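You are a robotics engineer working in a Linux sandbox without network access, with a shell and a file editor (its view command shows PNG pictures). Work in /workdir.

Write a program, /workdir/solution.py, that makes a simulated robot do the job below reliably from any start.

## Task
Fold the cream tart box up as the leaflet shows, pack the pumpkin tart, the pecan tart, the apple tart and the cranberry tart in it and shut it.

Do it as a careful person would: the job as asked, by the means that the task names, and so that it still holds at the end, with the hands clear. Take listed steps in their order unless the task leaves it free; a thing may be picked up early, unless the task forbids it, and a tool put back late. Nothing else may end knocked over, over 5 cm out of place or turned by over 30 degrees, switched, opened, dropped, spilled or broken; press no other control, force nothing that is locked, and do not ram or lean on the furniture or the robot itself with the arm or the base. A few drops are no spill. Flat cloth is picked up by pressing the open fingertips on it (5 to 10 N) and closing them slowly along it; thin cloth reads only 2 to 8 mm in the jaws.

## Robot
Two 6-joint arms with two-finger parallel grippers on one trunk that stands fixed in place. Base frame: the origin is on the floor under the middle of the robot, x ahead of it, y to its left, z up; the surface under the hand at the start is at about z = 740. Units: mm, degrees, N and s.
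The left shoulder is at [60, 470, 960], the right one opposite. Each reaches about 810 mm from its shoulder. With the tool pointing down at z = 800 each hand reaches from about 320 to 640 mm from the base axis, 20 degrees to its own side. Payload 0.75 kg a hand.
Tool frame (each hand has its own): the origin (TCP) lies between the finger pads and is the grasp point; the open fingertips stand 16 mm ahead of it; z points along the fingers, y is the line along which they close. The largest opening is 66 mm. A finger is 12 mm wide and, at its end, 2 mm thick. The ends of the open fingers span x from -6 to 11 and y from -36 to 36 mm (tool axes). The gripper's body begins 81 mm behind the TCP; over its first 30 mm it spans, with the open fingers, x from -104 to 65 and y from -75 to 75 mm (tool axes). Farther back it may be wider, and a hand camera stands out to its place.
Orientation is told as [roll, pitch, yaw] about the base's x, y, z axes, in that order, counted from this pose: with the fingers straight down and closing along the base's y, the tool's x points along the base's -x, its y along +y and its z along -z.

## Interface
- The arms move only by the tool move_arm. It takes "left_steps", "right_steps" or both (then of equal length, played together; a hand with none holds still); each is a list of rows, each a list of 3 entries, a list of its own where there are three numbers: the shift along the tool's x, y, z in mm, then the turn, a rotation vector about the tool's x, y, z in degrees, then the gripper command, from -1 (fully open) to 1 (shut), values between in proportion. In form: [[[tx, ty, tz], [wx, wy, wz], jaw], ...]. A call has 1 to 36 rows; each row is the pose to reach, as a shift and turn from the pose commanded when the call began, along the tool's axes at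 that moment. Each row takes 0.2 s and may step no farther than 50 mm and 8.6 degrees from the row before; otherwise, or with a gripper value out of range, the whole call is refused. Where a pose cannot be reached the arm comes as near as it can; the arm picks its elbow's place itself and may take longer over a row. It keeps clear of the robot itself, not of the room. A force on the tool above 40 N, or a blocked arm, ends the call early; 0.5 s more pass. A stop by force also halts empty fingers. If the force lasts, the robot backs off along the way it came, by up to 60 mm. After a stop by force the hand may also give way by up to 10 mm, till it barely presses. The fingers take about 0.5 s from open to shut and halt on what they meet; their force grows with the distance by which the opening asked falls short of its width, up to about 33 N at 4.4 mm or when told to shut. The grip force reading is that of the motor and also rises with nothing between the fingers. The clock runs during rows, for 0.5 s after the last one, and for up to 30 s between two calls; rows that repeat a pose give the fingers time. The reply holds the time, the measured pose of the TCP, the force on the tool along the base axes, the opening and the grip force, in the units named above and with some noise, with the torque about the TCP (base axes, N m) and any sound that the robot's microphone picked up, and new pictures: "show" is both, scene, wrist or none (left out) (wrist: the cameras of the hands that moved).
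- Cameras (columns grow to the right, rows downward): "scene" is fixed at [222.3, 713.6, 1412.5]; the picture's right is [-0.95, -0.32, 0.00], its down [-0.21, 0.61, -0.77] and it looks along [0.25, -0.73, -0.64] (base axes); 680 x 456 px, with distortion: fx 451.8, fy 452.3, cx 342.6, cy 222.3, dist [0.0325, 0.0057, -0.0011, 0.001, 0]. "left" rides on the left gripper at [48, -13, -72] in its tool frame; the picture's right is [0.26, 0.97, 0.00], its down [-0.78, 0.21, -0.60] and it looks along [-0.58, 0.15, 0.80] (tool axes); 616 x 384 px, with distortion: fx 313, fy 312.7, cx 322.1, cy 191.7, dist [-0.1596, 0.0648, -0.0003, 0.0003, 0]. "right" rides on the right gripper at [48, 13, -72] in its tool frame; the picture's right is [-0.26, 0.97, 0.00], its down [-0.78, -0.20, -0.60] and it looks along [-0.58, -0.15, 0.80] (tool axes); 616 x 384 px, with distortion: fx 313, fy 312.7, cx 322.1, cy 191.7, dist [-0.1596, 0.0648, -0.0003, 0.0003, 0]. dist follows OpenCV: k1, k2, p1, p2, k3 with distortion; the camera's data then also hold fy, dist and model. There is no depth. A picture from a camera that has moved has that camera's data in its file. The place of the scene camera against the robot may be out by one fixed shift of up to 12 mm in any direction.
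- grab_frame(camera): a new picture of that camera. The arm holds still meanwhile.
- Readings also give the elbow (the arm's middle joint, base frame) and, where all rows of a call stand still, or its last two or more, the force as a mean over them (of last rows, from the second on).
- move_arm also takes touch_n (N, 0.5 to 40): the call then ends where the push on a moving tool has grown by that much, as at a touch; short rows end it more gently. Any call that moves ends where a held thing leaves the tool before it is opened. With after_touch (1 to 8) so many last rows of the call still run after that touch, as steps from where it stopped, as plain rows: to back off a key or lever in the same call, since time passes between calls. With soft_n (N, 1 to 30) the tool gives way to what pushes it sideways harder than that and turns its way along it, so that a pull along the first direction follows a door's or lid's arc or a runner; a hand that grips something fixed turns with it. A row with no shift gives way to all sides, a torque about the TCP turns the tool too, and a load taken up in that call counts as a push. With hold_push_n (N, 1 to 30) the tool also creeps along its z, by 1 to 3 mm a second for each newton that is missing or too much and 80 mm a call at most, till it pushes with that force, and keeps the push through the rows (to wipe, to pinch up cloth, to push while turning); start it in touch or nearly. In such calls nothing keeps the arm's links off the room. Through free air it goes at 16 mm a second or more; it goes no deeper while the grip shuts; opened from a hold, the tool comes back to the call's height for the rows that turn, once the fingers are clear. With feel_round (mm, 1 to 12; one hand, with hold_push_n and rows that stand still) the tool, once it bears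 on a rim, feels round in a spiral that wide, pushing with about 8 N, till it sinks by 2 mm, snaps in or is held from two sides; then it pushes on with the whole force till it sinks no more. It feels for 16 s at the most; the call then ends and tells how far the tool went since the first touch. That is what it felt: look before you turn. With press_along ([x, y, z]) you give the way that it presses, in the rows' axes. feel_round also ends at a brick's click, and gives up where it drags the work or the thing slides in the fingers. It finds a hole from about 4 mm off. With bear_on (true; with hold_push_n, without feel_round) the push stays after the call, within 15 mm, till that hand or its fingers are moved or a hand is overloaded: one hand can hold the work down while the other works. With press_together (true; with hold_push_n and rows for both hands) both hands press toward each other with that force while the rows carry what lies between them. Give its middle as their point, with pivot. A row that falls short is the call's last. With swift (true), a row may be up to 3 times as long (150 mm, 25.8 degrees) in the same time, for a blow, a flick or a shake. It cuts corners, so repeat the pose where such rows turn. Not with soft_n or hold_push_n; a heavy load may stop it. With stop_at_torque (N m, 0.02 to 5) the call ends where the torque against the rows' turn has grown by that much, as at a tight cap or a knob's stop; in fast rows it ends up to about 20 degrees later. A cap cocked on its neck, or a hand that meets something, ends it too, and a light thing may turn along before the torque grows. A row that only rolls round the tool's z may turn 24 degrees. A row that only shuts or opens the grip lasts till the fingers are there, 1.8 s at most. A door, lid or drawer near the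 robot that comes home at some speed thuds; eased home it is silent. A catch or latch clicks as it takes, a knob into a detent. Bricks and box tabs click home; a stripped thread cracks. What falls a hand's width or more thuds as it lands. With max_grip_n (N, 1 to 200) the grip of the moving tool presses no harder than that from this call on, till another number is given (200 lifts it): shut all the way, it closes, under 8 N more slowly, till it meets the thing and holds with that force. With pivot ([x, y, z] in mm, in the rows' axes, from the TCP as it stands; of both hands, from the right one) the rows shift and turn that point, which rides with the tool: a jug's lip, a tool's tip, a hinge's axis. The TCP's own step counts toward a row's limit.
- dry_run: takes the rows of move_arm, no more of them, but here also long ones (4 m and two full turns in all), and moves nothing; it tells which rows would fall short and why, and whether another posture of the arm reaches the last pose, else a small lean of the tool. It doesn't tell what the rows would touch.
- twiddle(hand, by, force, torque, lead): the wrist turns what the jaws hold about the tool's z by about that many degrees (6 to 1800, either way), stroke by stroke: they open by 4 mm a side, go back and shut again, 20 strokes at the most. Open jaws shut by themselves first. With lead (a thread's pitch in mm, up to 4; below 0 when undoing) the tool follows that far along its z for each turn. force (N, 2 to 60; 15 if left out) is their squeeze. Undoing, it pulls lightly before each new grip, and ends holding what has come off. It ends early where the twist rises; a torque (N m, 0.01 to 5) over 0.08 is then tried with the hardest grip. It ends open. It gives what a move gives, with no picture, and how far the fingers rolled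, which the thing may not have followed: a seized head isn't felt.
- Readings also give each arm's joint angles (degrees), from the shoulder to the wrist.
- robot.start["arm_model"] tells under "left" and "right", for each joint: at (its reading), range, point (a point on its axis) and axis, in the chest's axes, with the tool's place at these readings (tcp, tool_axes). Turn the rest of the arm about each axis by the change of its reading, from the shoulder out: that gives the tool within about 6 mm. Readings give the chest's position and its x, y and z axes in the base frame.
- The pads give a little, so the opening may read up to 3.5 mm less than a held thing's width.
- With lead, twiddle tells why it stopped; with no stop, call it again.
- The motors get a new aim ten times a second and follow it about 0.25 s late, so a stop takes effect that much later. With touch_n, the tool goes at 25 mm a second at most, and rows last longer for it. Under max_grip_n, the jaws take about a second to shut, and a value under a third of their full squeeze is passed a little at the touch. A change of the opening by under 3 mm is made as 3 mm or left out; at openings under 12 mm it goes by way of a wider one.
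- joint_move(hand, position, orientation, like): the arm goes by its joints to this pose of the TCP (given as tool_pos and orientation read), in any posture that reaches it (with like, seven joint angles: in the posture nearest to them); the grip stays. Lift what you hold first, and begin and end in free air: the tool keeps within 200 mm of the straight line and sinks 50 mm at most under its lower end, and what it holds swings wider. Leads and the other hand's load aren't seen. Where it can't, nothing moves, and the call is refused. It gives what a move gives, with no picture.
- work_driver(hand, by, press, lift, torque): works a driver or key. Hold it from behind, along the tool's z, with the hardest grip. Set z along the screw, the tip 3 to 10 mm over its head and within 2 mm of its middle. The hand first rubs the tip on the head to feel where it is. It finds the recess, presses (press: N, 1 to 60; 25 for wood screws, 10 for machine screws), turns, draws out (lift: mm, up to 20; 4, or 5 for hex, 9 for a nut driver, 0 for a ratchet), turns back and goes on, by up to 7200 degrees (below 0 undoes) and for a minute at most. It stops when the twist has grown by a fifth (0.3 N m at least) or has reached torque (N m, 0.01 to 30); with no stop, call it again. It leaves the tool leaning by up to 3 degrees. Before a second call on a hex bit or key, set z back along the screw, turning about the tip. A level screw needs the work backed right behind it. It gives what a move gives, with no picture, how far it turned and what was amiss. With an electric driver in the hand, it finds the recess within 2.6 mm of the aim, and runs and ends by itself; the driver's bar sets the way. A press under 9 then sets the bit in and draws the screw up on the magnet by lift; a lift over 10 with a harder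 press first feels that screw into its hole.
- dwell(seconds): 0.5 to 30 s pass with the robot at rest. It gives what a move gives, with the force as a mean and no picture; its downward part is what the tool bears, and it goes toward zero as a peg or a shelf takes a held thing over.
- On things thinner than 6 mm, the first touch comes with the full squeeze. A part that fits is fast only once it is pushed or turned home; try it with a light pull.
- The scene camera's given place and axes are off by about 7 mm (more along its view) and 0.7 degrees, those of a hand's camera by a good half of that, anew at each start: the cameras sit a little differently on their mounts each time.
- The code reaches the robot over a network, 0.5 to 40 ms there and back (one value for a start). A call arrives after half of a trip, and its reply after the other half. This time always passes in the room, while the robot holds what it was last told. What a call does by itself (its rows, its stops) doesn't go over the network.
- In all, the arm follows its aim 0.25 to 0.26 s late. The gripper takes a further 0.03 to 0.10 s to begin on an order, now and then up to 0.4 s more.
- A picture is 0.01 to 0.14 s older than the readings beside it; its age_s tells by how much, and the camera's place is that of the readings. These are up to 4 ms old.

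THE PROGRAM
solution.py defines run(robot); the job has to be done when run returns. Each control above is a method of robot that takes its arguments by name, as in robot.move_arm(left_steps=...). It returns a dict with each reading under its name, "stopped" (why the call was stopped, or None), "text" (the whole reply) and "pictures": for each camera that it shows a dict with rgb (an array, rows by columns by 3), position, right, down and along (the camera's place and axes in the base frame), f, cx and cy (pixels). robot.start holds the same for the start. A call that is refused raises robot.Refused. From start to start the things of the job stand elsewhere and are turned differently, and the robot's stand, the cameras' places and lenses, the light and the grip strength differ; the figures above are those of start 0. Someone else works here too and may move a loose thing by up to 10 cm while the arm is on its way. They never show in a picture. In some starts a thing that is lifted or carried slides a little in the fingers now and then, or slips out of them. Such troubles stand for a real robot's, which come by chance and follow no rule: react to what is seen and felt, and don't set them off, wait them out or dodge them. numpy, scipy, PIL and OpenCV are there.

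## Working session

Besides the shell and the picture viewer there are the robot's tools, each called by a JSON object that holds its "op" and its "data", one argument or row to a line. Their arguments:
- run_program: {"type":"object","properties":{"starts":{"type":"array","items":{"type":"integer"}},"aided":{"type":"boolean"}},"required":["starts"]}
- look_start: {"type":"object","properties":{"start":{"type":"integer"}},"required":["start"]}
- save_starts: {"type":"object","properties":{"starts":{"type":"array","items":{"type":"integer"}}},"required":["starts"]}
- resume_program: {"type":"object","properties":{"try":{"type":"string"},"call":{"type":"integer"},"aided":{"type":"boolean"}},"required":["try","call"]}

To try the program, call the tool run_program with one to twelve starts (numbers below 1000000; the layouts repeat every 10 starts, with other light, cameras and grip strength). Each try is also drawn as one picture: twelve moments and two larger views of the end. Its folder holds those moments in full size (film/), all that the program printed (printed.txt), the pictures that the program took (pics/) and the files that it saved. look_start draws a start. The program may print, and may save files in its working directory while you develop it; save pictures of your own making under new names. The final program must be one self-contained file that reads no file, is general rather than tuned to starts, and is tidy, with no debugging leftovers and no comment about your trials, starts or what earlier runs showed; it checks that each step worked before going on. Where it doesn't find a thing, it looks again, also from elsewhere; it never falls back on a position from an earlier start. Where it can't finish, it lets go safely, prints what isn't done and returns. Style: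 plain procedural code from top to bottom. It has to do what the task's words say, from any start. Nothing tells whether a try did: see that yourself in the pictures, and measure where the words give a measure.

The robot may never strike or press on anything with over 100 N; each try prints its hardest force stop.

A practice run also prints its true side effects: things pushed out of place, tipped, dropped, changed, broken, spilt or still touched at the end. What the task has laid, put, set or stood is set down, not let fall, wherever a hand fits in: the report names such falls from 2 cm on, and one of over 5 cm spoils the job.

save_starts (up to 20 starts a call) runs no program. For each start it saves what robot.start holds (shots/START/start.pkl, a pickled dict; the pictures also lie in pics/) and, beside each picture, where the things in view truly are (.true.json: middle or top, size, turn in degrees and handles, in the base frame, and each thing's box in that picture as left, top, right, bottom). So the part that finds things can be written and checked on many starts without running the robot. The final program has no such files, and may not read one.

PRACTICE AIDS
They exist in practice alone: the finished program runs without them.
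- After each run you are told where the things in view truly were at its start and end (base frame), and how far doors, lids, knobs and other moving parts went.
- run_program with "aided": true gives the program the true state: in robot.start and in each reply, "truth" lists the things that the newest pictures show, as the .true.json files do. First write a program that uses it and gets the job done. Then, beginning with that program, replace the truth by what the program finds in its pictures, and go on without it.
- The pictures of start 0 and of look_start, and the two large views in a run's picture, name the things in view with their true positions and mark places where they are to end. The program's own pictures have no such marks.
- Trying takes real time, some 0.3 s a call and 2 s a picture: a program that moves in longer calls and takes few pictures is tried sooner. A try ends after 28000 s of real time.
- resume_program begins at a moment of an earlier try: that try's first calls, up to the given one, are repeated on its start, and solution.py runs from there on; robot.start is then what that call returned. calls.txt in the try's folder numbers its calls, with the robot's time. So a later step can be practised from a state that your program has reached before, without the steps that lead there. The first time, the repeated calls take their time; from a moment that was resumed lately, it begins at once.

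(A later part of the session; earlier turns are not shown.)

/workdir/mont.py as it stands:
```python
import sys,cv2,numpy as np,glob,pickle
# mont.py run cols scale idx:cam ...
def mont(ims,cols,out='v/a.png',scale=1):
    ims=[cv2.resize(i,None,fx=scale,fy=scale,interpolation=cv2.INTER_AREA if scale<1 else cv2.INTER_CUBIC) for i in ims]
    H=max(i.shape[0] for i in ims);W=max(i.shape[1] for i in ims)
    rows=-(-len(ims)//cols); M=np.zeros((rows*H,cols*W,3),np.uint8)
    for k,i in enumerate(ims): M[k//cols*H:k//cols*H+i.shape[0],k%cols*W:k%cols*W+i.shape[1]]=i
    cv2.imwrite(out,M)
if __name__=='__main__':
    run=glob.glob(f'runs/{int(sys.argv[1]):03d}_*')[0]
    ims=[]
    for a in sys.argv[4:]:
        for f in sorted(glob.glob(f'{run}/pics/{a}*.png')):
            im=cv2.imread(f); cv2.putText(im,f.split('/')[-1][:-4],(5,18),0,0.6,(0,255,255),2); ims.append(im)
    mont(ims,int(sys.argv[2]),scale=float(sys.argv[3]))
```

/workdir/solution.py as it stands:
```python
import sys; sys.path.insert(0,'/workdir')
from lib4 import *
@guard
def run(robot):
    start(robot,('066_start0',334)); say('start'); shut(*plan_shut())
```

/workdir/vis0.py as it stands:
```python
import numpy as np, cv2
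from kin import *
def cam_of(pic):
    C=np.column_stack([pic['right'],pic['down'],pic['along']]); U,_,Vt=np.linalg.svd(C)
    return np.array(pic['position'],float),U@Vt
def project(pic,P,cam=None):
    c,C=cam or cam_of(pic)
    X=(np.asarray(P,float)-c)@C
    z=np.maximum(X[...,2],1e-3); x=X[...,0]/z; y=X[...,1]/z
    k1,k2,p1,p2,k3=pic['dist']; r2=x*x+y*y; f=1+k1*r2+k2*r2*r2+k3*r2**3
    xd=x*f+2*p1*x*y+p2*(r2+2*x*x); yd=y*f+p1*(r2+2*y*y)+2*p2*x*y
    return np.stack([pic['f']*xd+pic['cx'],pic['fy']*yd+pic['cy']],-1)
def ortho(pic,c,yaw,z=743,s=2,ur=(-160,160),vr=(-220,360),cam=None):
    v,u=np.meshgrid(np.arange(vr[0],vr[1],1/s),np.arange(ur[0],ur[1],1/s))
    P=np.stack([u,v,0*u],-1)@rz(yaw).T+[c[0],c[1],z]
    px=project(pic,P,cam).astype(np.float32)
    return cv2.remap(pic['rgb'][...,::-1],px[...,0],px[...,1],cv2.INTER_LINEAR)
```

```bash
cd /workdir; for r in 060 062 065 066 068; do d=$(ls -d runs/${r}_*); stat -c '%w %y %n' $d | cut -c12-19,48-55,72-; done; ls -la --time-style=full-iso runs/066_start0 | cut -c40-; cat fit0.py fit2.py fit3.py; python - <<'E'
import cv2,glob
from mont import mont
ims=[]
for i in range(10):
    f=sorted(glob.glob(f'shots/{i}/pics/*scene.png'))[0]; im=cv2.imread(f); cv2.putText(im,str(i),(10,40),0,1.3,(0,255,255),3); ims.append(im)
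mont(ims,4,scale=.72)
E
```

```text
23:57:0200:00:45 runs/060_start0
00:08:0000:10:50 runs/062_start0
00:14:4100:16:58 runs/065_start0
00:17:3000:22:31 runs/066_start0
00:30:0300:34:50 runs/068_start0

12-31 00:22:31.270468064 +0000 .
12-31 00:30:03.198487126 +0000 ..
01-01 00:00:00.000000000 +0000 calls.txt
12-31 00:22:31.258468064 +0000 film
01-01 00:00:00.000000000 +0000 film.png
12-31 00:21:35.074465694 +0000 log.pkl
12-31 00:21:34.313212085 +0000 out.txt
12-31 00:21:35.053783765 +0000 pics
12-31 00:17:31.071099295 +0000 printed.txt
12-31 00:17:30.771554851 +0000 solution.py
import cv2,pickle,numpy as np
from mont import mont
from vis0 import *
from scipy.optimize import least_squares
from scipy.ndimage import map_coordinates
L=pickle.load(open('runs/005_start0/log.pkl','rb'))
# half outline, going from front (-v) to back (+v) on +u side
H=np.array([(0,-187),(27,-187),(28.5,-190),(60,-190),(61.5,-187),(76,-187),(79,-138.7),(79,-132.5),(83,-132.5),(83,-81.5),(81.5,-78),(85,-78),(85,-137),(120,-137),(130,-119),(130,-78),(132,-78),(132,78),(130,78),(130,119),(120,137),(85,137),(85,78),(81.5,78),(81.5,134),(77.5,134),(77.5,139),(86,141),(96,148),(107,162),(117,183),(117,261),(77.5,279),(77.5,286),(74,286),(62,328),(0,328)],float)
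SL=np.array([(27,-77),(27,-73),(64,-73),(64,-77)],float)
def segs(H,SL):
    S=[]
    for sg in (1,-1):
        for P,closed in ((H,False),(SL,True)):
            Q=P*[sg,1]
            for i in range(len(Q)-(0 if closed else 1)): S.append((Q[i],Q[(i+1)%len(Q)],sg))
    return S
def samples():
    out=[]
    for k,(a,b,sg) in enumerate(segs(H,SL)):
        l=np.linalg.norm(b-a)
        if l<5: continue
        n=max(1,int((l-3)/3))
        for t in (np.arange(n)+.5)/n: out.append((k,(1.5+t*(l-3))/l))
    return np.array(out)
SM=samples(); K=SM[:,0].astype(int); T=SM[:,1]
def pts(H,SL):
    S=segs(H,SL); A=np.array([s[0] for s in S])[K];B=np.array([s[1] for s in S])[K];sg=np.array([s[2] for s in S])[K]
    P=A+(B-A)*T[:,None]; d=(B-A)/np.linalg.norm(B-A,axis=1)[:,None]
    return P,d,sg
def W(P): return np.c_[P,0*P[:,0]]@rz(13.2).T+[425,19.3,743]
FING={'left':[[(0,110),(222,92),(224,135),(96,384),(0,384)],[(414,180),(434,148),(616,262),(616,384),(450,384)]],
      'right':[[(0,272),(222,147),(243,176),(200,384),(0,384)],[(420,95),(616,113),(616,384),(545,384),(420,135)]]}
def fmask(h):
    m=np.zeros((384,616),np.uint8)
    for p in FING[h]: cv2.fillPoly(m,[np.array(p)],1)
    return cv2.dilate(m,np.ones((11,11)))
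def campose(pic,x):
    c,C=cam_of(pic); return c+x[:3],Rot.from_rotvec(x[3:6],degrees=True).as_matrix()@C
def measure(h,pic,x,H,SL,R):
    P,d,sg=pts(H,SL); cam=campose(pic,x)
    p=project(pic,W(P),cam); out=np.c_[d[:,1],-d[:,0]]*sg[:,None]
    t=project(pic,W(P+d*.5),cam)-p; t/=np.linalg.norm(t,axis=1)[:,None]; n=np.c_[t[:,1],-t[:,0]]
    n*=np.sign(((project(pic,W(P+out*.5),cam)-p)*n).sum(1))[:,None]
    X=(W(P)-cam[0])@cam[1]
    ok=(p[:,0]>4)&(p[:,0]<611)&(p[:,1]>4)&(p[:,1]<379)&(X[:,2]>30)&(np.abs(X[:,0]/X[:,2])<1.3)
    g=cv2.GaussianBlur(pic['rgb'][...,1].astype(np.float32),(0,0),.7)
    s=np.arange(-R,R+.01,.25); Q=p[:,None]+n[:,None]*s[:,None]
    v=map_coordinates(g,[Q[...,1],Q[...,0]],order=1,mode='nearest')
    gr=v[:,:-6]-v[:,6:]; i=gr.argmax(1); best=gr.max(1); off=s[i+3]
    e=p+n*off[:,None]
    ok&=(best>15)&(i>0)&(i<gr.shape[1]-1)&(fmask(h)[np.clip(e[:,1].astype(int),0,383),np.clip(e[:,0].astype(int),0,615)]==0)
    return ok,e,n
V=[(list(d['pictures'])[0],list(d['pictures'].values())[0],d) for d in L if d['tag']=='blank'][:-1]
xs=[]
for h,pic,d in V:
    best=None
    for yaw in (-5,0,5):
      for ox,oy in ((0,0),(8,0),(-8,0),(0,8),(0,-8)):
        x=np.array([ox,oy,0,0,0,yaw],float)
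        for R in (30,20,12,6,4):
            ok,e,n=measure(h,pic,x,H,SL,R); Pw=W(pts(H,SL)[0])[ok]
            f=lambda x:np.r_[((project(pic,Pw,campose(pic,x))-e[ok])*n[ok]).sum(1),x[:3]*.2,x[3:]*.5]
            r=least_squares(f,x,loss='cauchy',f_scale=R/4,max_nfev=10); x=r.x
        sc=(np.abs(r.fun[:-6])<2).sum()
        if best is None or sc>best[0]: best=(sc,x)
    xs.append(best[1])
xs=np.array(xs)
for it in range(4):
    M=[measure(h,pic,x,H,SL,4 if it<2 else 3) for (h,pic,d),x in zip(V,xs)]
    H0,S0=H.copy(),SL.copy()
    def f(z):
        X=z[:xs.size].reshape(-1,6); Hh=z[xs.size:-8].reshape(-1,2); Ss=z[-8:].reshape(-1,2)
        Pw=W(pts(Hh,Ss)[0]); r=[]
        for (h,pic,d),x,(ok,e,n) in zip(V,X,M): r+=[((project(pic,Pw[ok],campose(pic,x))-e[ok])*n[ok]).sum(1),x[:3]*.03,x[3:]*.05]
        r+=[(Hh-H0).ravel()*.3,(Ss-S0).ravel()*.3,Hh[[0,-1],0]*10,[(Hh[16,1]+Hh[17,1])*30]]
        return np.concatenate(r)
    r=least_squares(f,np.r_[xs.ravel(),H.ravel(),SL.ravel()],loss='soft_l1',f_scale=.5,max_nfev=8)
    xs=r.x[:xs.size].reshape(-1,6);H=r.x[xs.size:-8].reshape(-1,2);SL=r.x[-8:].reshape(-1,2)
    print(np.median(np.abs(r.fun)))
np.set_printoptions(suppress=True,precision=1,linewidth=150)
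print(H.round(1).tolist(),SL.round(1).tolist())
for (h,pic,d),x,m in zip(V,xs,M):
    c,C=cam_of(pic); c2,C2=campose(pic,x); p=np.array(d[h+'_tool_pos']); p2=c2+C2@C.T@(p-c)
    print(h,m[0].sum(),'cam',x[:3],'rot',x[3:],'rot tool',rot_of(d[h+'_orientation']).T@x[3:],'tcp',p2-p,'sag',p-d['cmd'][h][0],q6(d[h+'_joint angles']))
pickle.dump((V,xs,H,SL),open('fit0.pkl','wb'))
acc=[]
for (h,pic,d),x in zip(V,xs):
    o=ortho(pic,(425,19.3),13.2,s=3,cam=campose(pic,x),ur=(-140,140),vr=(-200,340)).astype(np.float32)
    p2=dict(pic); p2['rgb']=np.dstack([1-fmask(h)]*3)*255
    m=ortho(p2,(425,19.3),13.2,s=3,cam=campose(pic,x),ur=(-140,140),vr=(-200,340))>250
    acc.append((o*m,m))
im=(sum(a for a,m in acc)/np.maximum(sum(m.astype(int) for a,m in acc),1)).astype(np.uint8)
for a,b,sg in segs(H,SL):
    if sg<0: cv2.line(im,(int((a[1]+200)*3),int((a[0]+140)*3)),(int((b[1]+200)*3),int((b[0]+140)*3)),(0,0,255))
cv2.imwrite('v/a.png',im)
import pickle,numpy as np
from vis0 import *
from scipy.optimize import least_squares
np.set_printoptions(suppress=True,precision=2,linewidth=170)
D=pickle.load(open('fit1.pkl','rb'))
def frames(h,q):
    s=SG[h]; A0=rz(s*q[0]); A=A0@ry(q[1]); e=SH[h]+A@[60,0,300]; B=A@ry(q[2]); w=e+B@[0,0,L2]
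    B2=B@rz(s*q[3]); B3=B2@ry(q[4]); R=B3@rz(s*q[5])
    ax=np.array([[0,0,s],A0[:,1],A0[:,1],s*B[:,2],B2[:,1],s*R[:,2]]); pt=np.array([SH[h],SH[h],e,w,w,w])
    return ax,pt,e,w,R
def grav(h,q):
    ax,pt,e,w,R=frames(h,q); g=np.array([0,0,-9.81e-3])
    ms=[((SH[h]+e)/2+(e-SH[h])*.15,.8,2),((e+w)/2,.75,3),(w+R@[-8,0,80],.8,6)]
    return np.array([sum(np.dot(ax[j],np.cross(c-pt[j],m*g)) for c,m,k in ms if j<k) for j in range(6)])
for h in ('left','right'):
    X=[d for d in D if d[0]==h]
    Q=[q6(d[2][h+'_joint angles']) for d in X]
    # refine q from pose readings
    def model(z,d,q,mode):
        pic=d[1]; p0,R0_=fk(h,q); c,C=cam_of(pic)
        lc=R0_.T@(c-p0); LC=R0_.T@C
        dq=z[:6].copy(); G=grav(h,q)
        if mode>=1: dq=dq+z[15:21]*G
        if mode>=2: dq=dq+z[21:27]*np.tanh(G/.05)
        if mode>=3: dq=dq+z[27:33]*np.sign(ik(h,*d[2]['cmd'][h])-q)
        p,R=fk(h,q+dq)
        return p+R@(lc+z[6:9])+z[12:15],R@Rot.from_rotvec(z[9:12],degrees=True).as_matrix()@LC
    for mode in (0,1,2,3):
        def f(z):
            r=[]
            for d,q in zip(X,Q):
                c,C=model(z,d,q,mode); c2,C2=d[3]
                r+=[c-c2,Rot.from_matrix(C@C2.T).as_rotvec(degrees=True)*4]
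            return np.r_[np.concatenate(r),z[:9]*.02,z[9:12]*.5,z[12:15]*[.3,.3,1],z[15:]*.1]
        r=least_squares(f,np.zeros(33),loss='soft_l1'); e=r.fun[:len(X)*6].reshape(-1,6)
        print(h,mode,'rms',np.sqrt((e**2).mean(0)),'\n  dq',r.x[:6],'cam',r.x[6:12],'base',r.x[12:15],'flex',r.x[15:21],'lash',r.x[21:27],r.x[27:33])
    E=np.array([q-ik(h,*d[2]['cmd'][h]) for d,q in zip(X,Q)]); print(E[:12])
import cv2,pickle,numpy as np,json
from mont import mont
from vis0 import *
from scipy.optimize import least_squares
from scipy.ndimage import map_coordinates
np.set_printoptions(suppress=True,precision=2,linewidth=170)
for i in range(30):
    t=[t for c in ('scene','left') for t in json.load(open(f'shots/{i}/pics/000_{c}.true.json'))['things'] if t['name']=='cream tart box'][0]
    pass
print()
# finger polyline (y>0 finger): ridge far, outer tip corner, inner tip corner +x, inner tip corner -x, inner edge far
F=np.array([[20,50,-24],[5.5,35,16],[5.5,33,16],[-5.5,33,16],[-19,36,-24.]])
SEG=[(0,1,14),(2,3,6),(3,4,14)]
def pts(F):
    P=[];D=[]
    for sg in (1,-1):
        for a,b,n in SEG:
            t=np.linspace(.15,.85,n)[:,None]; P.append((F[a]+(F[b]-F[a])*t)*[1,sg,1]); D.append(np.tile(unit(F[b]-F[a])*[1,sg,1],(n,1)))
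    return np.vstack(P),np.vstack(D)
V=[]
for i in range(30):
  s=pickle.load(open(f'shots/{i}/start.pkl','rb'))
  for h in ('left','right'):
    pic=s['pictures'][h]; R=rot_of(s[h+'_orientation']); p=np.array(s[h+'_tool_pos']); c,C=cam_of(pic)
    V.append((h,pic,R.T@(c-p),R.T@C,np.log(cv2.GaussianBlur(pic['rgb'][...,0].astype(np.float32),(0,0),.7)+25)))
NOM={h:(np.mean([v[2] for v in V if v[0]==h],0),Rot.from_matrix([v[3] for v in V if v[0]==h]).mean().as_matrix()) for h in ('left','right')}

def cam(v,x): return NOM[v[0]][0]+x[:3],Rot.from_rotvec(x[3:],degrees=True).as_matrix()@NOM[v[0]][1]
def measure(v,x,F,R):
    P,D=pts(F); p=project(v[1],P,cam(v,x)); t=project(v[1],P+D,cam(v,x))-p; t/=np.linalg.norm(t,axis=1)[:,None]
    n=np.c_[t[:,1],-t[:,0]]*np.where(P[:,1]>0,-1,1)[:,None]
    s=np.arange(-R,R+.01,.25); Q=p[:,None]+n[:,None]*s[:,None]
    g=map_coordinates(v[4],[Q[...,1],Q[...,0]],order=1,mode='nearest'); gl=np.exp(g)
    gr=g[:,8:]-g[:,:-8]; i=gr.argmax(1); ok=gr.max(1)>.15
    g2=gl[:,8:]-gl[:,:-8]; near=np.abs(np.arange(g2.shape[1])-i[:,None])<=6; i=np.where(near,g2,-1e9).argmax(1)
    return ok,p+n*s[i+4][:,None],n
X=np.zeros((len(V),6))
for R in (30,16,8,4,3):
    M=[measure(v,x,F,R) for v,x in zip(V,X)]
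    for rep in range(4):
        P=pts(F)[0]
        for k,(v,(ok,e,n)) in enumerate(zip(V,M)):
            X[k]=least_squares(lambda x:np.r_[((project(v[1],P[ok],cam(v,x))-e[ok])*n[ok]).sum(1),x[:3]*.1,x[3:]*1],X[k],loss='soft_l1',f_scale=R/8,max_nfev=8).x
        if R>16: break
        X-=X.mean(0)*[1,0,1,0,1,0]
        F0=F.copy()
        def f(z):
            Fn=z.reshape(-1,3); P=pts(Fn)[0]
            return np.concatenate([((project(v[1],P[ok],cam(v,x))-e[ok])*n[ok]).sum(1) for v,x,(ok,e,n) in zip(V,X,M)]+[(Fn-F0).ravel()*2,(Fn[[0,4],2]+24)*50,(Fn[[1,2,3],2]-Fn[2,2])*50,[(Fn[2,1]-Fn[3,1])*50]])
        r=least_squares(f,F.ravel(),loss='soft_l1',f_scale=R/8,max_nfev=8); F=r.x.reshape(-1,3)
    if R<=16: print(R,np.median(np.abs(r.fun)),F.round(2).tolist())
print(X.std(0),X[0::2].mean(0),X[1::2].mean(0)); print(X[:4], V[0][2]-NOM['left'][0],V[1][2]-NOM['right'][0])
ims=[]
for v,x in list(zip(V,X))[:4]:
    im=(255*(v[1]['rgb'][...,::-1]/255.)**.6).astype(np.uint8).copy()
    for q in project(v[1],pts(F)[0],cam(v,x)): cv2.circle(im,tuple(q.round().astype(int)),1,(0,0,255),-1)
    ims.append(im)
mont(ims,2)
```

View /workdir/v/a.png

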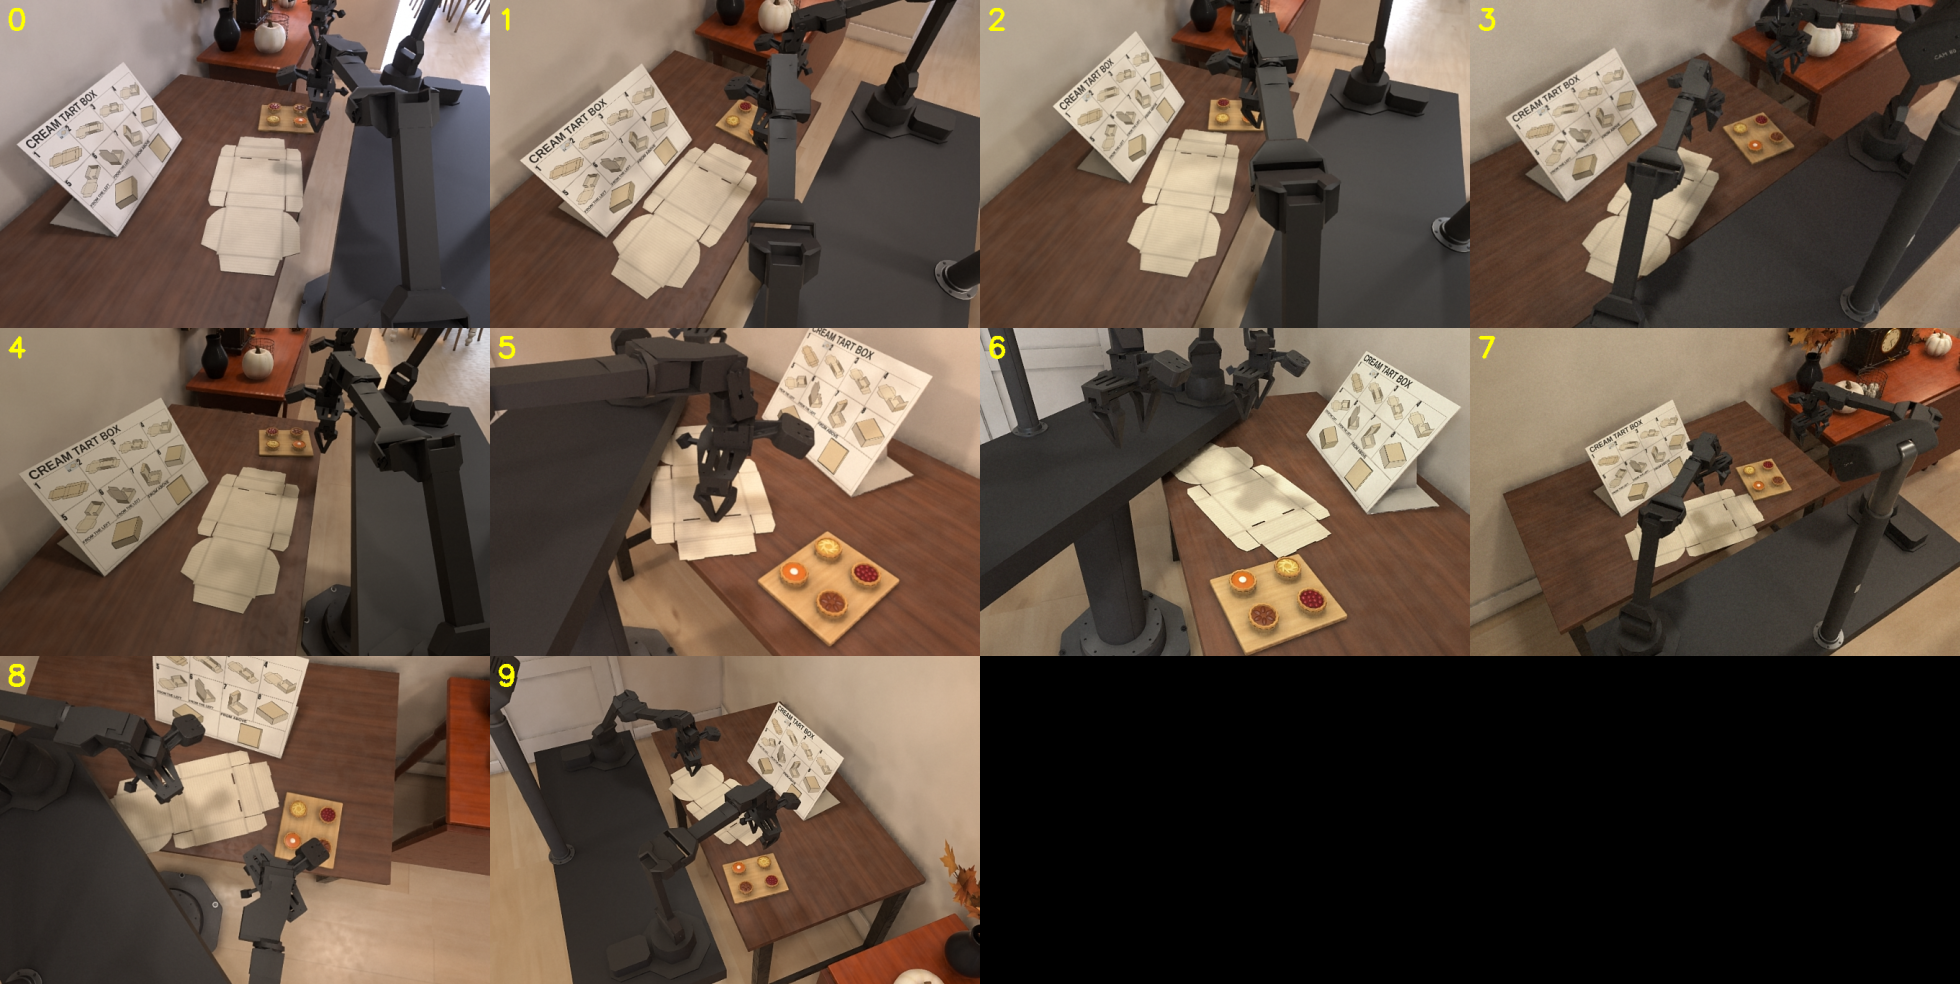

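```bash
cd /workdir; for r in 047 048 049 050 051 052 053 054 055 056 057 058; do d=$(ls -d runs/${r}_*); echo "== $d"; tail -n +5 $d/solution.py | cut -c1-330; done
```

```text
== runs/047_start0
    start(robot,('039_start0',73)); say('start')
    g=fold_side('right side',158); let_go(g)
    g=fold_side('left side',158); grab('scene')
    let_go(g); see(); ways=[plan_ear(e,142,['right'])[1] for e in ('right front ear','left front ear')]
    park('right'); hold('left',*plan_hold('left',ways[0]+ways[1],[(0,30),(0,45),(0,10)])); say('hold','left')
    for e in ('right front ear','left front ear'):
        see(); h,way=plan_ear(e,142,['right']); do_ear(h,way)
    grab('scene')
== runs/048_start0
    start(robot,('047_start0',86)); say('start')
    g=fold_side('left side',156); grab('scene')
    let_go(g); see(); ways=[plan_ear(e,142,['right'])[1] for e in ('right front ear','left front ear')]
    park('right'); hold('left',*plan_hold('left',ways[0]+ways[1],[(0,30),(0,45),(0,10)])); say('hold','left')
    for e in ('right front ear','left front ear'):
        see(); h,way=plan_ear(e,142,['right']); do_ear(h,way)
    grab('scene')
== runs/049_start0
    start(robot,('047_start0',86)); say('start')
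    g=fold_side('left side',156); grab('scene')
    let_go(g); see(); ways=[plan_ear(e,142,['right'])[1] for e in ('right front ear','left front ear')]
    park('right'); hold('left',*plan_hold('left',ways[0]+ways[1],[(0,30),(0,45),(0,10)])); say('hold','left')
    for e in ('right front ear','left front ear'):
        see(); h,way=plan_ear(e,142,['right']); do_ear(h,way)
    grab('scene')
== runs/050_start0
    start(robot,('049_start0',119)); say('start'); st.held='left'
    nudge('left side',['right']); nudge('right side',['right'])
    pick('inner wall',48.5,(-0,10,-10),['right'],gap0=62,top=26)
    raise_front(*plan_raise(['right'])); see()
    roll_front(*plan_roll(['right'])); grab('scene')
== runs/051_start0
    start(robot,('050_start0',124)); say('start'); st.held='left'
    nudge('right side',['right'])
    pick('inner wall',48.5,(-0,10,-10),['right'],gap0=62,top=26)
    raise_front(*plan_raise(['right'])); see()
    roll_front(*plan_roll(['right'])); grab('scene')
== runs/052_start0
    start(robot,('051_start0',167)); say('start'); st.held='left'; h='right'; only='FW WT IW LS RS LFE RFE'
    print(st.last['right_finger_force'])
    c,o,a,n=hinge_frame('front wall'); p,R=true(h); w=st.last[h+'_opening']; s=np.sign(R[:,1]@o)
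    P=p+R@[2.5,s*w/2,16]; st.des[h]=(p,R); st.force[h]=np.zeros(3)
    for out in (5,10,15,20,10,0,-8):
        w=st.last[h+'_opening']; Q=turn(a,-out)@R
        play({h:[(P-Q@[2.5,s*w/2,16],Q)]},turn=2.5,hold=1); say(f'out {out} ff {st.last["right_finger_force"]}',h,only)
    play({h:[(None,None,jaw_of(35),[0,0,0])]},hold=2); say('open',h,only); rise(h,back=40); say('rest',h); grab('right')
== runs/053_start0
    start(robot,('052_start0',174)); say('start'); st.held='left'; h='right'
    def T(t): see(); print(st.ncall,t,'ff',st.last[h+'_finger_force'],'w',st.last[h+'_opening'],[st.ang[k] for k in FRONT],round(sum(st.ang[k] for k in FRONT),1),st.last[h+'_force'],[l for l in st.last['text'].split('\n') if 'sound' in l.lower()],st.pose)
    c,o,a,n=hinge_frame('front wall'); p,R=true(h); w=st.last[h+'_opening']; s=np.sign(R[:,1]@o)
    P=p+R@[2.5,s*w/2,16]; st.des[h]=(p,R); st.force[h]=np.zeros(3); print(np.degrees(np.arcsin(R[2,1]))*s)
    def lean(out,**kw):
        w=st.last[h+'_opening']; Q=turn(a,-out)@R
        play({h:[(P-Q@[2.5,s*w/2,16],Q)]},turn=1.5,hold=1,**kw)
    for N in (20,14,10,7):
        lean(0,max_grip_n=N); T(f'N {N}'); lean(-6); T('in'); lean(4); T('out')
    lean(0,max_grip_n=200,show='wrist'); T('hard')
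    play({h:[(None,None,jaw_of(35),[0,0,0])]},hold=2); T('open'); rise(h,back=40); say('rest',h); grab('right')
== runs/054_start0
    start(robot,('052_start0',174)); say('start'); st.held='left'; h='right'
    def T(t): see(); print(st.ncall,t,'ff',st.last[h+'_finger_force'],'w',st.last[h+'_opening'],[st.ang[k] for k in FRONT],round(sum(st.ang[k] for k in FRONT),1),st.last[h+'_force'],[l for l in st.last['text'].split('\n') if 'sound' in l.lower()],st.pose)
    c,o,a,n=hinge_frame('front wall'); p,R=true(h); w=st.last[h+'_opening']; s=np.sign(R[:,1]@o)
    P=p+R@[2.5,s*w/2,16]; st.des[h]=(p,R); st.force[h]=np.zeros(3); print(np.degrees(np.arcsin(R[2,1]))*s)
    def lean(out,**kw):
        w=st.last[h+'_opening']; Q=turn(a,-out)@R
        play({h:[(P-Q@[2.5,s*w/2,16],Q)]},turn=1.5,hold=1,**kw)
    for N in (20,14,10,7):
        lean(0,max_grip_n=N); T(f'N {N}'); lean(7); T('out'); lean(0); T('in')
    lean(0,max_grip_n=200,show='wrist'); T('hard')
    play({h:[(None,None,jaw_of(35),[0,0,0])]},hold=2); T('open'); rise(h,back=40); say('rest',h); grab('right')
== runs/055_start0
    start(robot,('054_start0',189)); say('start'); st.held='left'; h='right'
    let_go('left'); park('left')
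    R=tool(D(0,.35,-1),y=D(0,1,0)*np.sign(true(h)[1][:,1]@D(0,1,0))); p=rest_on(R,0,0,B(0,-76.5,55))
    enter(h,p,R,0)
    for N in (10,20,28): play({h:[(p,R,None,-N*Z)]},step=5,hold=2); say(f'press {N}',h,'WT IW FW')
    let_go(h); see()
    ways=[plan_ear(e,146,['left'])[1] for e in ('right back ear','left back ear')]
    hold(h,*plan_hold(h,ways[0]+ways[1],[(0,-35),(0,-45),(20,-45),(-20,-45)])); say('hold',h)
    for e in ('right back ear','left back ear'):
        see(); g,way=plan_ear(e,146,['left']); do_ear(g,way)
    pick('lid flap',42.9,(0,20,-20),['left'],gap0=62)
    lift_lid(*plan_lift(['left']))
== runs/056_start0
    start(robot,('055_start0',199)); say('start'); h='right'
    carry_front((400,30,15))
    for e in ('right back ear','left back ear'):
        see(); g,way=plan_ear(e,146,['left']); do_ear(g,way)
    pick('lid flap',42.9,(0,20,-20),['left'],gap0=62)
    lift_lid(*plan_lift(['left']))
== runs/057_start0
    start(robot,('056_start0',231)); say('start'); st.held=h='right'
    play({h:[(None,None,None,-12*Z)]},hold=1); say('down',h)
    lift_lid(*plan_lift(['left']))
    for n in WINGS: see(); clamp_fold(*plan_wing(n,140)); grab('scene')
    see(); clamp_fold(*plan_flap(120)); grab('scene'); say('')
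== runs/058_start0
    start(robot,('056_start0',231)); say('start'); st.held=h='right'
    play({h:[(None,None,None,-12*Z)]},hold=1); say('down',h)
    do_ear(*plan_ear('right back ear',152,['left']))
    lift_lid(*plan_lift(['left']))
    for n in WINGS: see(); clamp_fold(*plan_wing(n,140)); grab('scene')
    see(); clamp_fold(*plan_flap(120)); grab('scene'); say('')
```

```bash
cd /workdir; for r in 049 051 052 054; do d=$(ls -d runs/${r}_*); echo "== $d"; cut -c1-150 $d/out.txt | grep -v "^ *File\|~~" | head -48; done
```

```text
== runs/049_start0
86 401s start  | RS=90 RBE=-25 RFE=-25 LS=78 | 379,98,15 
   plan fold left side right (-40, 25, -12, -1) margin 29 
   plan hold left (10, 50, -50, 30, -90) margin 30 
90 412s hold l tip 10,50,2 e -1.9,0.7,-1.7 F -2,-1,18 w0 | RS=90 RBE=-25 RFE=-25 LS=78 | 379,98,15 
   plan fold left side right (-40, 25, -12, -1) margin 29 
93 416s under r tip -63,-43,51 e 0.3,-0.3,-0.3 F -3,-4,2 w66 | RS=90 RBE=-25 RFE=-25? LS=78 | 379,98,15 
94 420s over r tip -18,-45,36 e -0.5,-2.3,3.2 F -11,-7,17 w66 | RS=90 RBE=-25 RFE=-25 LS=148 LBE=-32 LFE=-32 | 379,98,15 
95 428s held r tip -16,-46,34 e 2.1,-3.3,0.7 F -4,1,9 w66 | RS=90 RBE=-25 RFE=-25 LS=154 LBE=-57 LFE=-57 | 379,98,15 
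97 432s rest r tip -60,-43,110 e -0.2,-0.9,0.5 F 1,0,-3 w66 | RS=90 RBE=-25 RFE=-25 LS=92 LBE=-30 LFE=-30 | 379,98,15 
   plan fold right front ear right (36, -8, 0, 1) margin 14 {'q2': (14, 0)}
   plan fold left front ear right (20, 8, 0, 1) margin 30 
   plan hold left (0, 30, -25, 45, -40) margin 21 
104 448s hold l tip 0,30,8 e -1.5,1.1,-0.6 F 1,-1,20 w0 | RS=90 RBE=-25 RFE=-25 LS=92 LBE=-30 LFE=-30 | 379,98,15 
   plan fold right front ear right (36, -8, 0, 1) margin 14 {'q2': (14, 0)}
107 455s early r tip 37,-122,18 e 1.4,-1.0,0.6 F 6,3,-3 w66 | RS=90 RBE=-25 RFE=21 LS=92 LBE=-30 LFE=-30 | 379,98,15 
108 458s over r tip 18,-46,19 e 2.3,-1.2,1.2 F -5,-3,1 w66 | RS=82 RBE=-25 RFE=139 LS=92 LBE=-30 LFE=-30 | 379,98,15 
111 466s rest r tip 12,-104,110 e 0.9,-0.1,0.0 F -0,-0,-3 w66 | RS=82 RBE=-25 RFE=80 LS=92 LBE=-30 LFE=-30 | 379,98,15 
   plan fold left front ear right (4, 8, 20, 1) margin 7 {'finger': (7, 6)}
114 474s early r tip -42,-108,27 e -1.9,1.2,-0.7 F -3,-3,0 w66 | RS=82 RBE=-25 RFE=80 LS=91 LBE=-30 LFE=14 | 379,98,15 
115 477s over r tip -12,-38,28 e -4.1,4.6,0.6 F -5,-6,2 w66 | RS=82 RBE=-25 RFE=80 LS=91 LBE=-30 LFE=153 | 380,99,16 
118 484s rest r tip -17,-93,109 e 0.5,0.6,-0.7 F 0,1,-2 w66 | RS=82 RBE=-25 RFE=80 LS=84 LBE=-30 LFE=88 | 380,99,16 
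== runs/051_start0
124 492s start  | RS=82 LS=91 LFE=88 RBE=-25 LBE=-30 RFE=80 | 380,99,16 
   plan fold right side right (-40, -20, 36, 1) margin 15 
127 498s in r tip 57,-43,26 e 1.4,-1.5,-0.9 F 6,3,-3 w66 | RS=88 LS=91 LFE=88 RBE=-25 LBE=-30 RFE=64 | 380,99,16 
129 500s nudged  | RS=87 LS=91 LFE=88 RBE=-25 LBE=-30 RFE=63 | 380,99,16 
   plan pick inner wall right (0, 20, -1) margin 12 {'finger': (12, 3)}
133 506s pressed tq 0.92 tilt 2.6 ff 0 r tip 1,-160,5 e -1.7,-2.0,0.7 F -2,-1,26 w66 | RS=87 LS=91 LFE=88 RBE=-25 LBE=-30 RFE=63 | 380,99,16 
134 507s sweep 2.2 tq -0.43 tilt 1.9 ff 0 r tip 0,-161,4 e -2.3,-2.6,-0.6 F 0,-0,17 w66 | RS=87 LS=91 LFE=88 RBE=-25 LBE=-30 RFE=63 | 380,99,16 
135 513s grip tq -0.33 tilt 2.3 ff 9 r tip -0,-158,4 e -2.7,-0.0,-0.1 F 0,-0,20 w60 | RS=87 LS=91 LFE=88 RBE=-25 LBE=-30 RFE=63 | 380,99,16 
136 515s turn tq -0.73 tilt -12.5 ff 8 r tip -1,-156,12 e -3.1,0.9,-1.0 F -0,-1,18 w59 | RS=87 LS=91 LFE=88 RBE=-25 LBE=-30 RFE=63 WT=9 IW=8 | 380,99,
137 516s back tq -0.75 tilt 1.5 ff 0 r tip -0,-161,4 e -2.7,-2.7,-0.2 F -6,-5,27 w65 | RS=87 LS=91 LFE=88 RBE=-25 LBE=-30 RFE=63 WT=1 | 380,99,16 
138 522s grip tq -0.70 tilt 2.2 ff 9 r tip -0,-159,4 e -2.4,-0.3,-0.0 F -3,-3,22 w59 | RS=87 LS=91 LFE=88 RBE=-25 LBE=-30 RFE=64 WT=1 | 380,99,16 
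139 525s turn tq -0.38 tilt -26.0 ff 6 r tip -1,-157,17 e -3.1,-2.0,-2.1 F -0,-0,18 w52 | RS=87 LS=91 LFE=88 RBE=-25 LBE=-30 RFE=64 WT=17 IW=14 | 380,
142 529s picked  | RS=87 LS=91 LFE=88 RBE=-25 LBE=-30 RFE=64 WT=2 IW=1 | 380,100,16 
   plan raise front right (0, 30, 0, -1) margin 29 
145 534s under r tip 5,-173,9 e 2.1,-3.5,-0.3 F -5,-4,2 w30 | RS=87 LS=91 LFE=88 RFE=64 WT=3 IW=2 | 380,100,16 
146 537s raise r tip 5,-155,59 e 2.8,-4.2,0.4 F -1,-3,-4 w30 | RS=84 LS=91 LFE=88 RFE=65 FW=19 WT=14 IW=12 | 380,100,16 
147 540s raise r tip 1,-54,93 e -1.1,-0.9,-1.8 F -6,-6,1 w30 | RS=79 LS=91 LFE=90 RFE=92 FW=91 WT=14 IW=11 | 380,100,16 
148 542s raise r tip 2,-37,78 e -0.5,-4.5,-1.4 F -7,-6,5 w30 | RS=80 LS=90 LFE=109 RFE=97 FW=91 WT=41 IW=23 | 380,100,16 
149 542s raise r tip 3,-33,74 e 0.2,-3.0,-0.6 F -5,-6,6 w30 | RS=82 LS=90 LFE=109 RFE=98 FW=91 WT=49 IW=23 | 380,100,16 
152 549s rest r tip 3,-85,131 e 0.3,-0.7,1.5 F 1,-0,-3 w30 | RS=82 LS=90 LFE=88 RFE=81 FW=51 WT=26 IW=10 | 380,100,16 
   plan roll front right (20, 12, -1) margin 30 
156 556s roll r tip 2,-88,80 e -0.5,-0.5,-2.2 F -4,-3,1 w66 | RS=82 LS=90 LFE=90 RFE=89 FW=88 WT=32 IW=11 | 380,100,16 
157 558s roll r tip 2,-74,69 e -0.1,-0.9,-0.4 F -4,-5,2 w66 | RS=82 LS=90 LFE=90 RFE=95 FW=90 WT=43 IW=16 | 380,100,16 
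158 559s roll r tip 2,-70,63 e -0.1,0.6,2.0 F -4,-3,3 w66 | RS=82 LS=90 LFE=90 RFE=96 FW=90 WT=50 IW=19 | 380,100,16 
159 560s roll r tip 2,-68,58 e -0.0,0.6,2.2 F -3,-3,4 w59 | RS=83 LS=90 LFE=90 RFE=97 FW=90 WT=55 IW=20 | 380,100,16 
160 561s roll r tip 3,-65,52 e 0.2,2.7,3.4 F -2,-1,5 w54 | RS=84 LS=90 LFE=90 RFE=97 FW=90 WT=63 IW=22 | 380,100,16 
161 562s roll r tip 3,-63,42 e 0.1,4.2,3.6 F -1,0,5 w51 | RS=87 LS=90 LFE=90 RFE=94 FW=89 WT=77 IW=22 | 380,100,16 
162 563s roll r tip 2,-68,34 e -0.0,0.4,2.3 F -5,-3,4 w39 | RS=90 LS=90 LFE=90 RFE=90 FW=88 WT=97 IW=23 | 380,100,16 
163 564s roll r tip 4,-70,32 e 1.4,0.3,4.5 F -6,-4,5 w27 | RS=90 LS=90 LFE=90 RFE=90 FW=88 WT=98 IW=41 | 380,100,16 
  !!  stopped in row 2 (right hand): the held thing left the tool; the commanded pose is now the measured one []
  !!  stopped in row 1 (right hand): the held thing left the tool; the commanded pose is now the measured one []
166 567s roll r tip 3,-74,29 e 1.9,-0.4,5.0 F -3,-2,6 w19 | RS=90 LS=90 LFE=90 RFE=90 FW=89 WT=97 IW=62 | 381,100,16 
167 568s squeeze r tip 4,-74,29 e 2.2,-0.2,4.9 F -6,-5,7 w17 | RS=90 LS=90 LFE=90 RFE=90? FW=89 WT=95 IW=65 | 381,100,16 
168 570s open r tip 2,-70,29 e 0.5,3.9,5.5 F -3,-3,2 w35 | RS=90 LS=90 LFE=90 RFE=90? FW=88 WT=90 IW=51 | 381,100,16 
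169 571s rest r tip -7,-76,107 e -0.9,-1.3,-2.5 F 1,-0,-3 w35 | RS=90 LS=90 LFE=88 RBE=-25 LBE=-30 RFE=90? FW=52 WT=55 IW=34 | 380,99,16 
== runs/052_start0
167 568s start  | LS=90 RS=90 LFE=90 LBE=-30 RBE=-25 RFE=90? FW=89 WT=95 IW=65 | 381,100,16 
32.4
168 570s out 5 ff 27.4 r tip 4,-76,29 e 0.5,-1.0,-1.0 F 5,5,-0 w15 | LS=90 RS=90 LFE=90 RFE=90? FW=89 WT=83 IW=83 | 381,101,16 
169 571s out 10 ff 20.5 r tip 3,-76,29 e -0.5,-0.6,-0.8 F 8,5,-1 w13 | LS=90 RS=90 LFE=90 RFE=90? FW=89 WT=74 IW=97 | 381,100,16 
170 572s out 15 ff 22.0 r tip 3,-76,31 e -0.3,0.5,0.1 F 6,5,-3 w13 | LS=90 RS=90 LFE=90 RFE=90? FW=89 WT=71 IW=102 | 381,100,16 
171 573s out 20 ff 28.9 r tip 3,-76,31 e -0.5,0.8,0.1 F 6,4,-0 w15 | LS=90 RS=90 LFE=90 RFE=90? FW=89 WT=64 IW=104 | 381,100,16 t1
172 575s out 10 ff 32.7 r tip 4,-77,30 e -0.2,-0.5,0.2 F -6,-4,4 w12 | LS=90 RS=90 LFE=90 RFE=90? FW=89 WT=72 IW=101 | 382,101,15 
173 577s out 0 ff 32.7 r tip 2,-77,30 e -0.2,1.1,1.1 F -5,-4,4 w11 | LS=90 RS=90 LFE=90 RFE=90? FW=89 WT=72 IW=102 | 383,102,15 
174 579s out -8 ff 29.0 r tip 3,-78,30 e 0.4,0.3,2.4 F -6,-5,4 w9 | LS=90 RS=90 LFE=90 RFE=90? FW=90 WT=70 IW=111 | 383,102,15 
175 580s open r tip 1,-75,27 e -1.9,0.9,-0.6 F -1,-1,2 w35 | LS=90 RS=90 LFE=90 RFE=90? FW=87 WT=69 IW=83 | 383,99,15 
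176 582s rest r tip -4,-64,109 e -1.0,0.6,-1.3 F 1,1,-3 w35 | LS=90 RS=90 LFE=88 LBE=-30 RBE=-25 RFE=90? FW=52 WT=55 IW=61 | 383,92,15 
== runs/054_start0
174 579s start  | WT=70 IW=111 FW=90 LFE=90 RS=90 LS=90 RBE=-25 LBE=-30 | 383,102,15 
5.22779585393103
175 N 20 ff 20.9 w 8.8 [90.4, 69.6, 110.4] 270.4 [4.4, 8.5, 0.1] [] [382. 102.  15.]
176 out ff 18.4 w 8.3 [90.1, 67.3, 112.6] 270.0 [5.8, 9.4, -1.2] [] [382. 102.  15.]
177 in ff 20.2 w 9.1 [90.5, 74.7, 105.5] 270.7 [-4.8, -8.6, 3.7] [] [384. 102.  15.]
178 N 14 ff 13.7 w 9.1 [90.5, 74.9, 105.3] 270.7 [-3.8, -6.0, 2.4] [] [384. 102.  15.]
179 out ff 12.5 w 8.8 [89.8, 74.1, 106.1] 270.0 [4.3, 7.4, 0.0] [] [383. 101.  15.]
  !!  None ['heard: click, click']
180 in ff 14.2 w 9.1 [90.5, 79.4, 100.9] 270.8 [-2.8, -5.7, 3.4] [] [383. 102.  15.]
181 N 10 ff 10.5 w 9.4 [90.5, 79.4, 100.9] 270.8 [-3.6, -4.9, 4.3] [] [384. 102.  15.]
182 out ff 9.8 w 9.1 [89.7, 79.4, 100.9] 270.0 [5.3, 8.3, -2.4] [] [383. 101.  15.]
183 in ff 10.6 w 9.4 [90.5, 79.4, 100.9] 270.8 [-3.5, -6.7, 2.2] [] [384. 101.  15.]
184 N 7 ff 7.8 w 9.6 [90.5, 79.4, 100.9] 270.8 [-4.5, -6.7, 2.9] [] [383. 101.  15.]
185 out ff 6.3 w 9.1 [89.7, 79.4, 100.9] 270.0 [5.0, 6.1, -0.9] [] [383. 101.  15.]
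186 in ff 6.9 w 9.6 [90.5, 79.5, 100.9] 270.9 [-3.6, -6.5, 1.3] [] [384. 101.  15.]
187 hard ff 33.4 w 8.8 [90.5, 79.4, 101.0] 270.9 [-3.5, -7.6, 2.6] [] [384. 101.  15.]
188 open ff 0.1 w 34.8 [89.6, 79.0, 100.0] 268.6 [0.7, 1.5, 0.7] [] [384. 101.  15.]
189 600s rest r tip -6,-72,108 e 0.5,0.8,-2.1 F 3,2,-2 w35 | WT=79 IW=100 FW=90 LFE=90 RS=90 LS=90 RBE=-25 LBE=-30 | 384,101,15 
```

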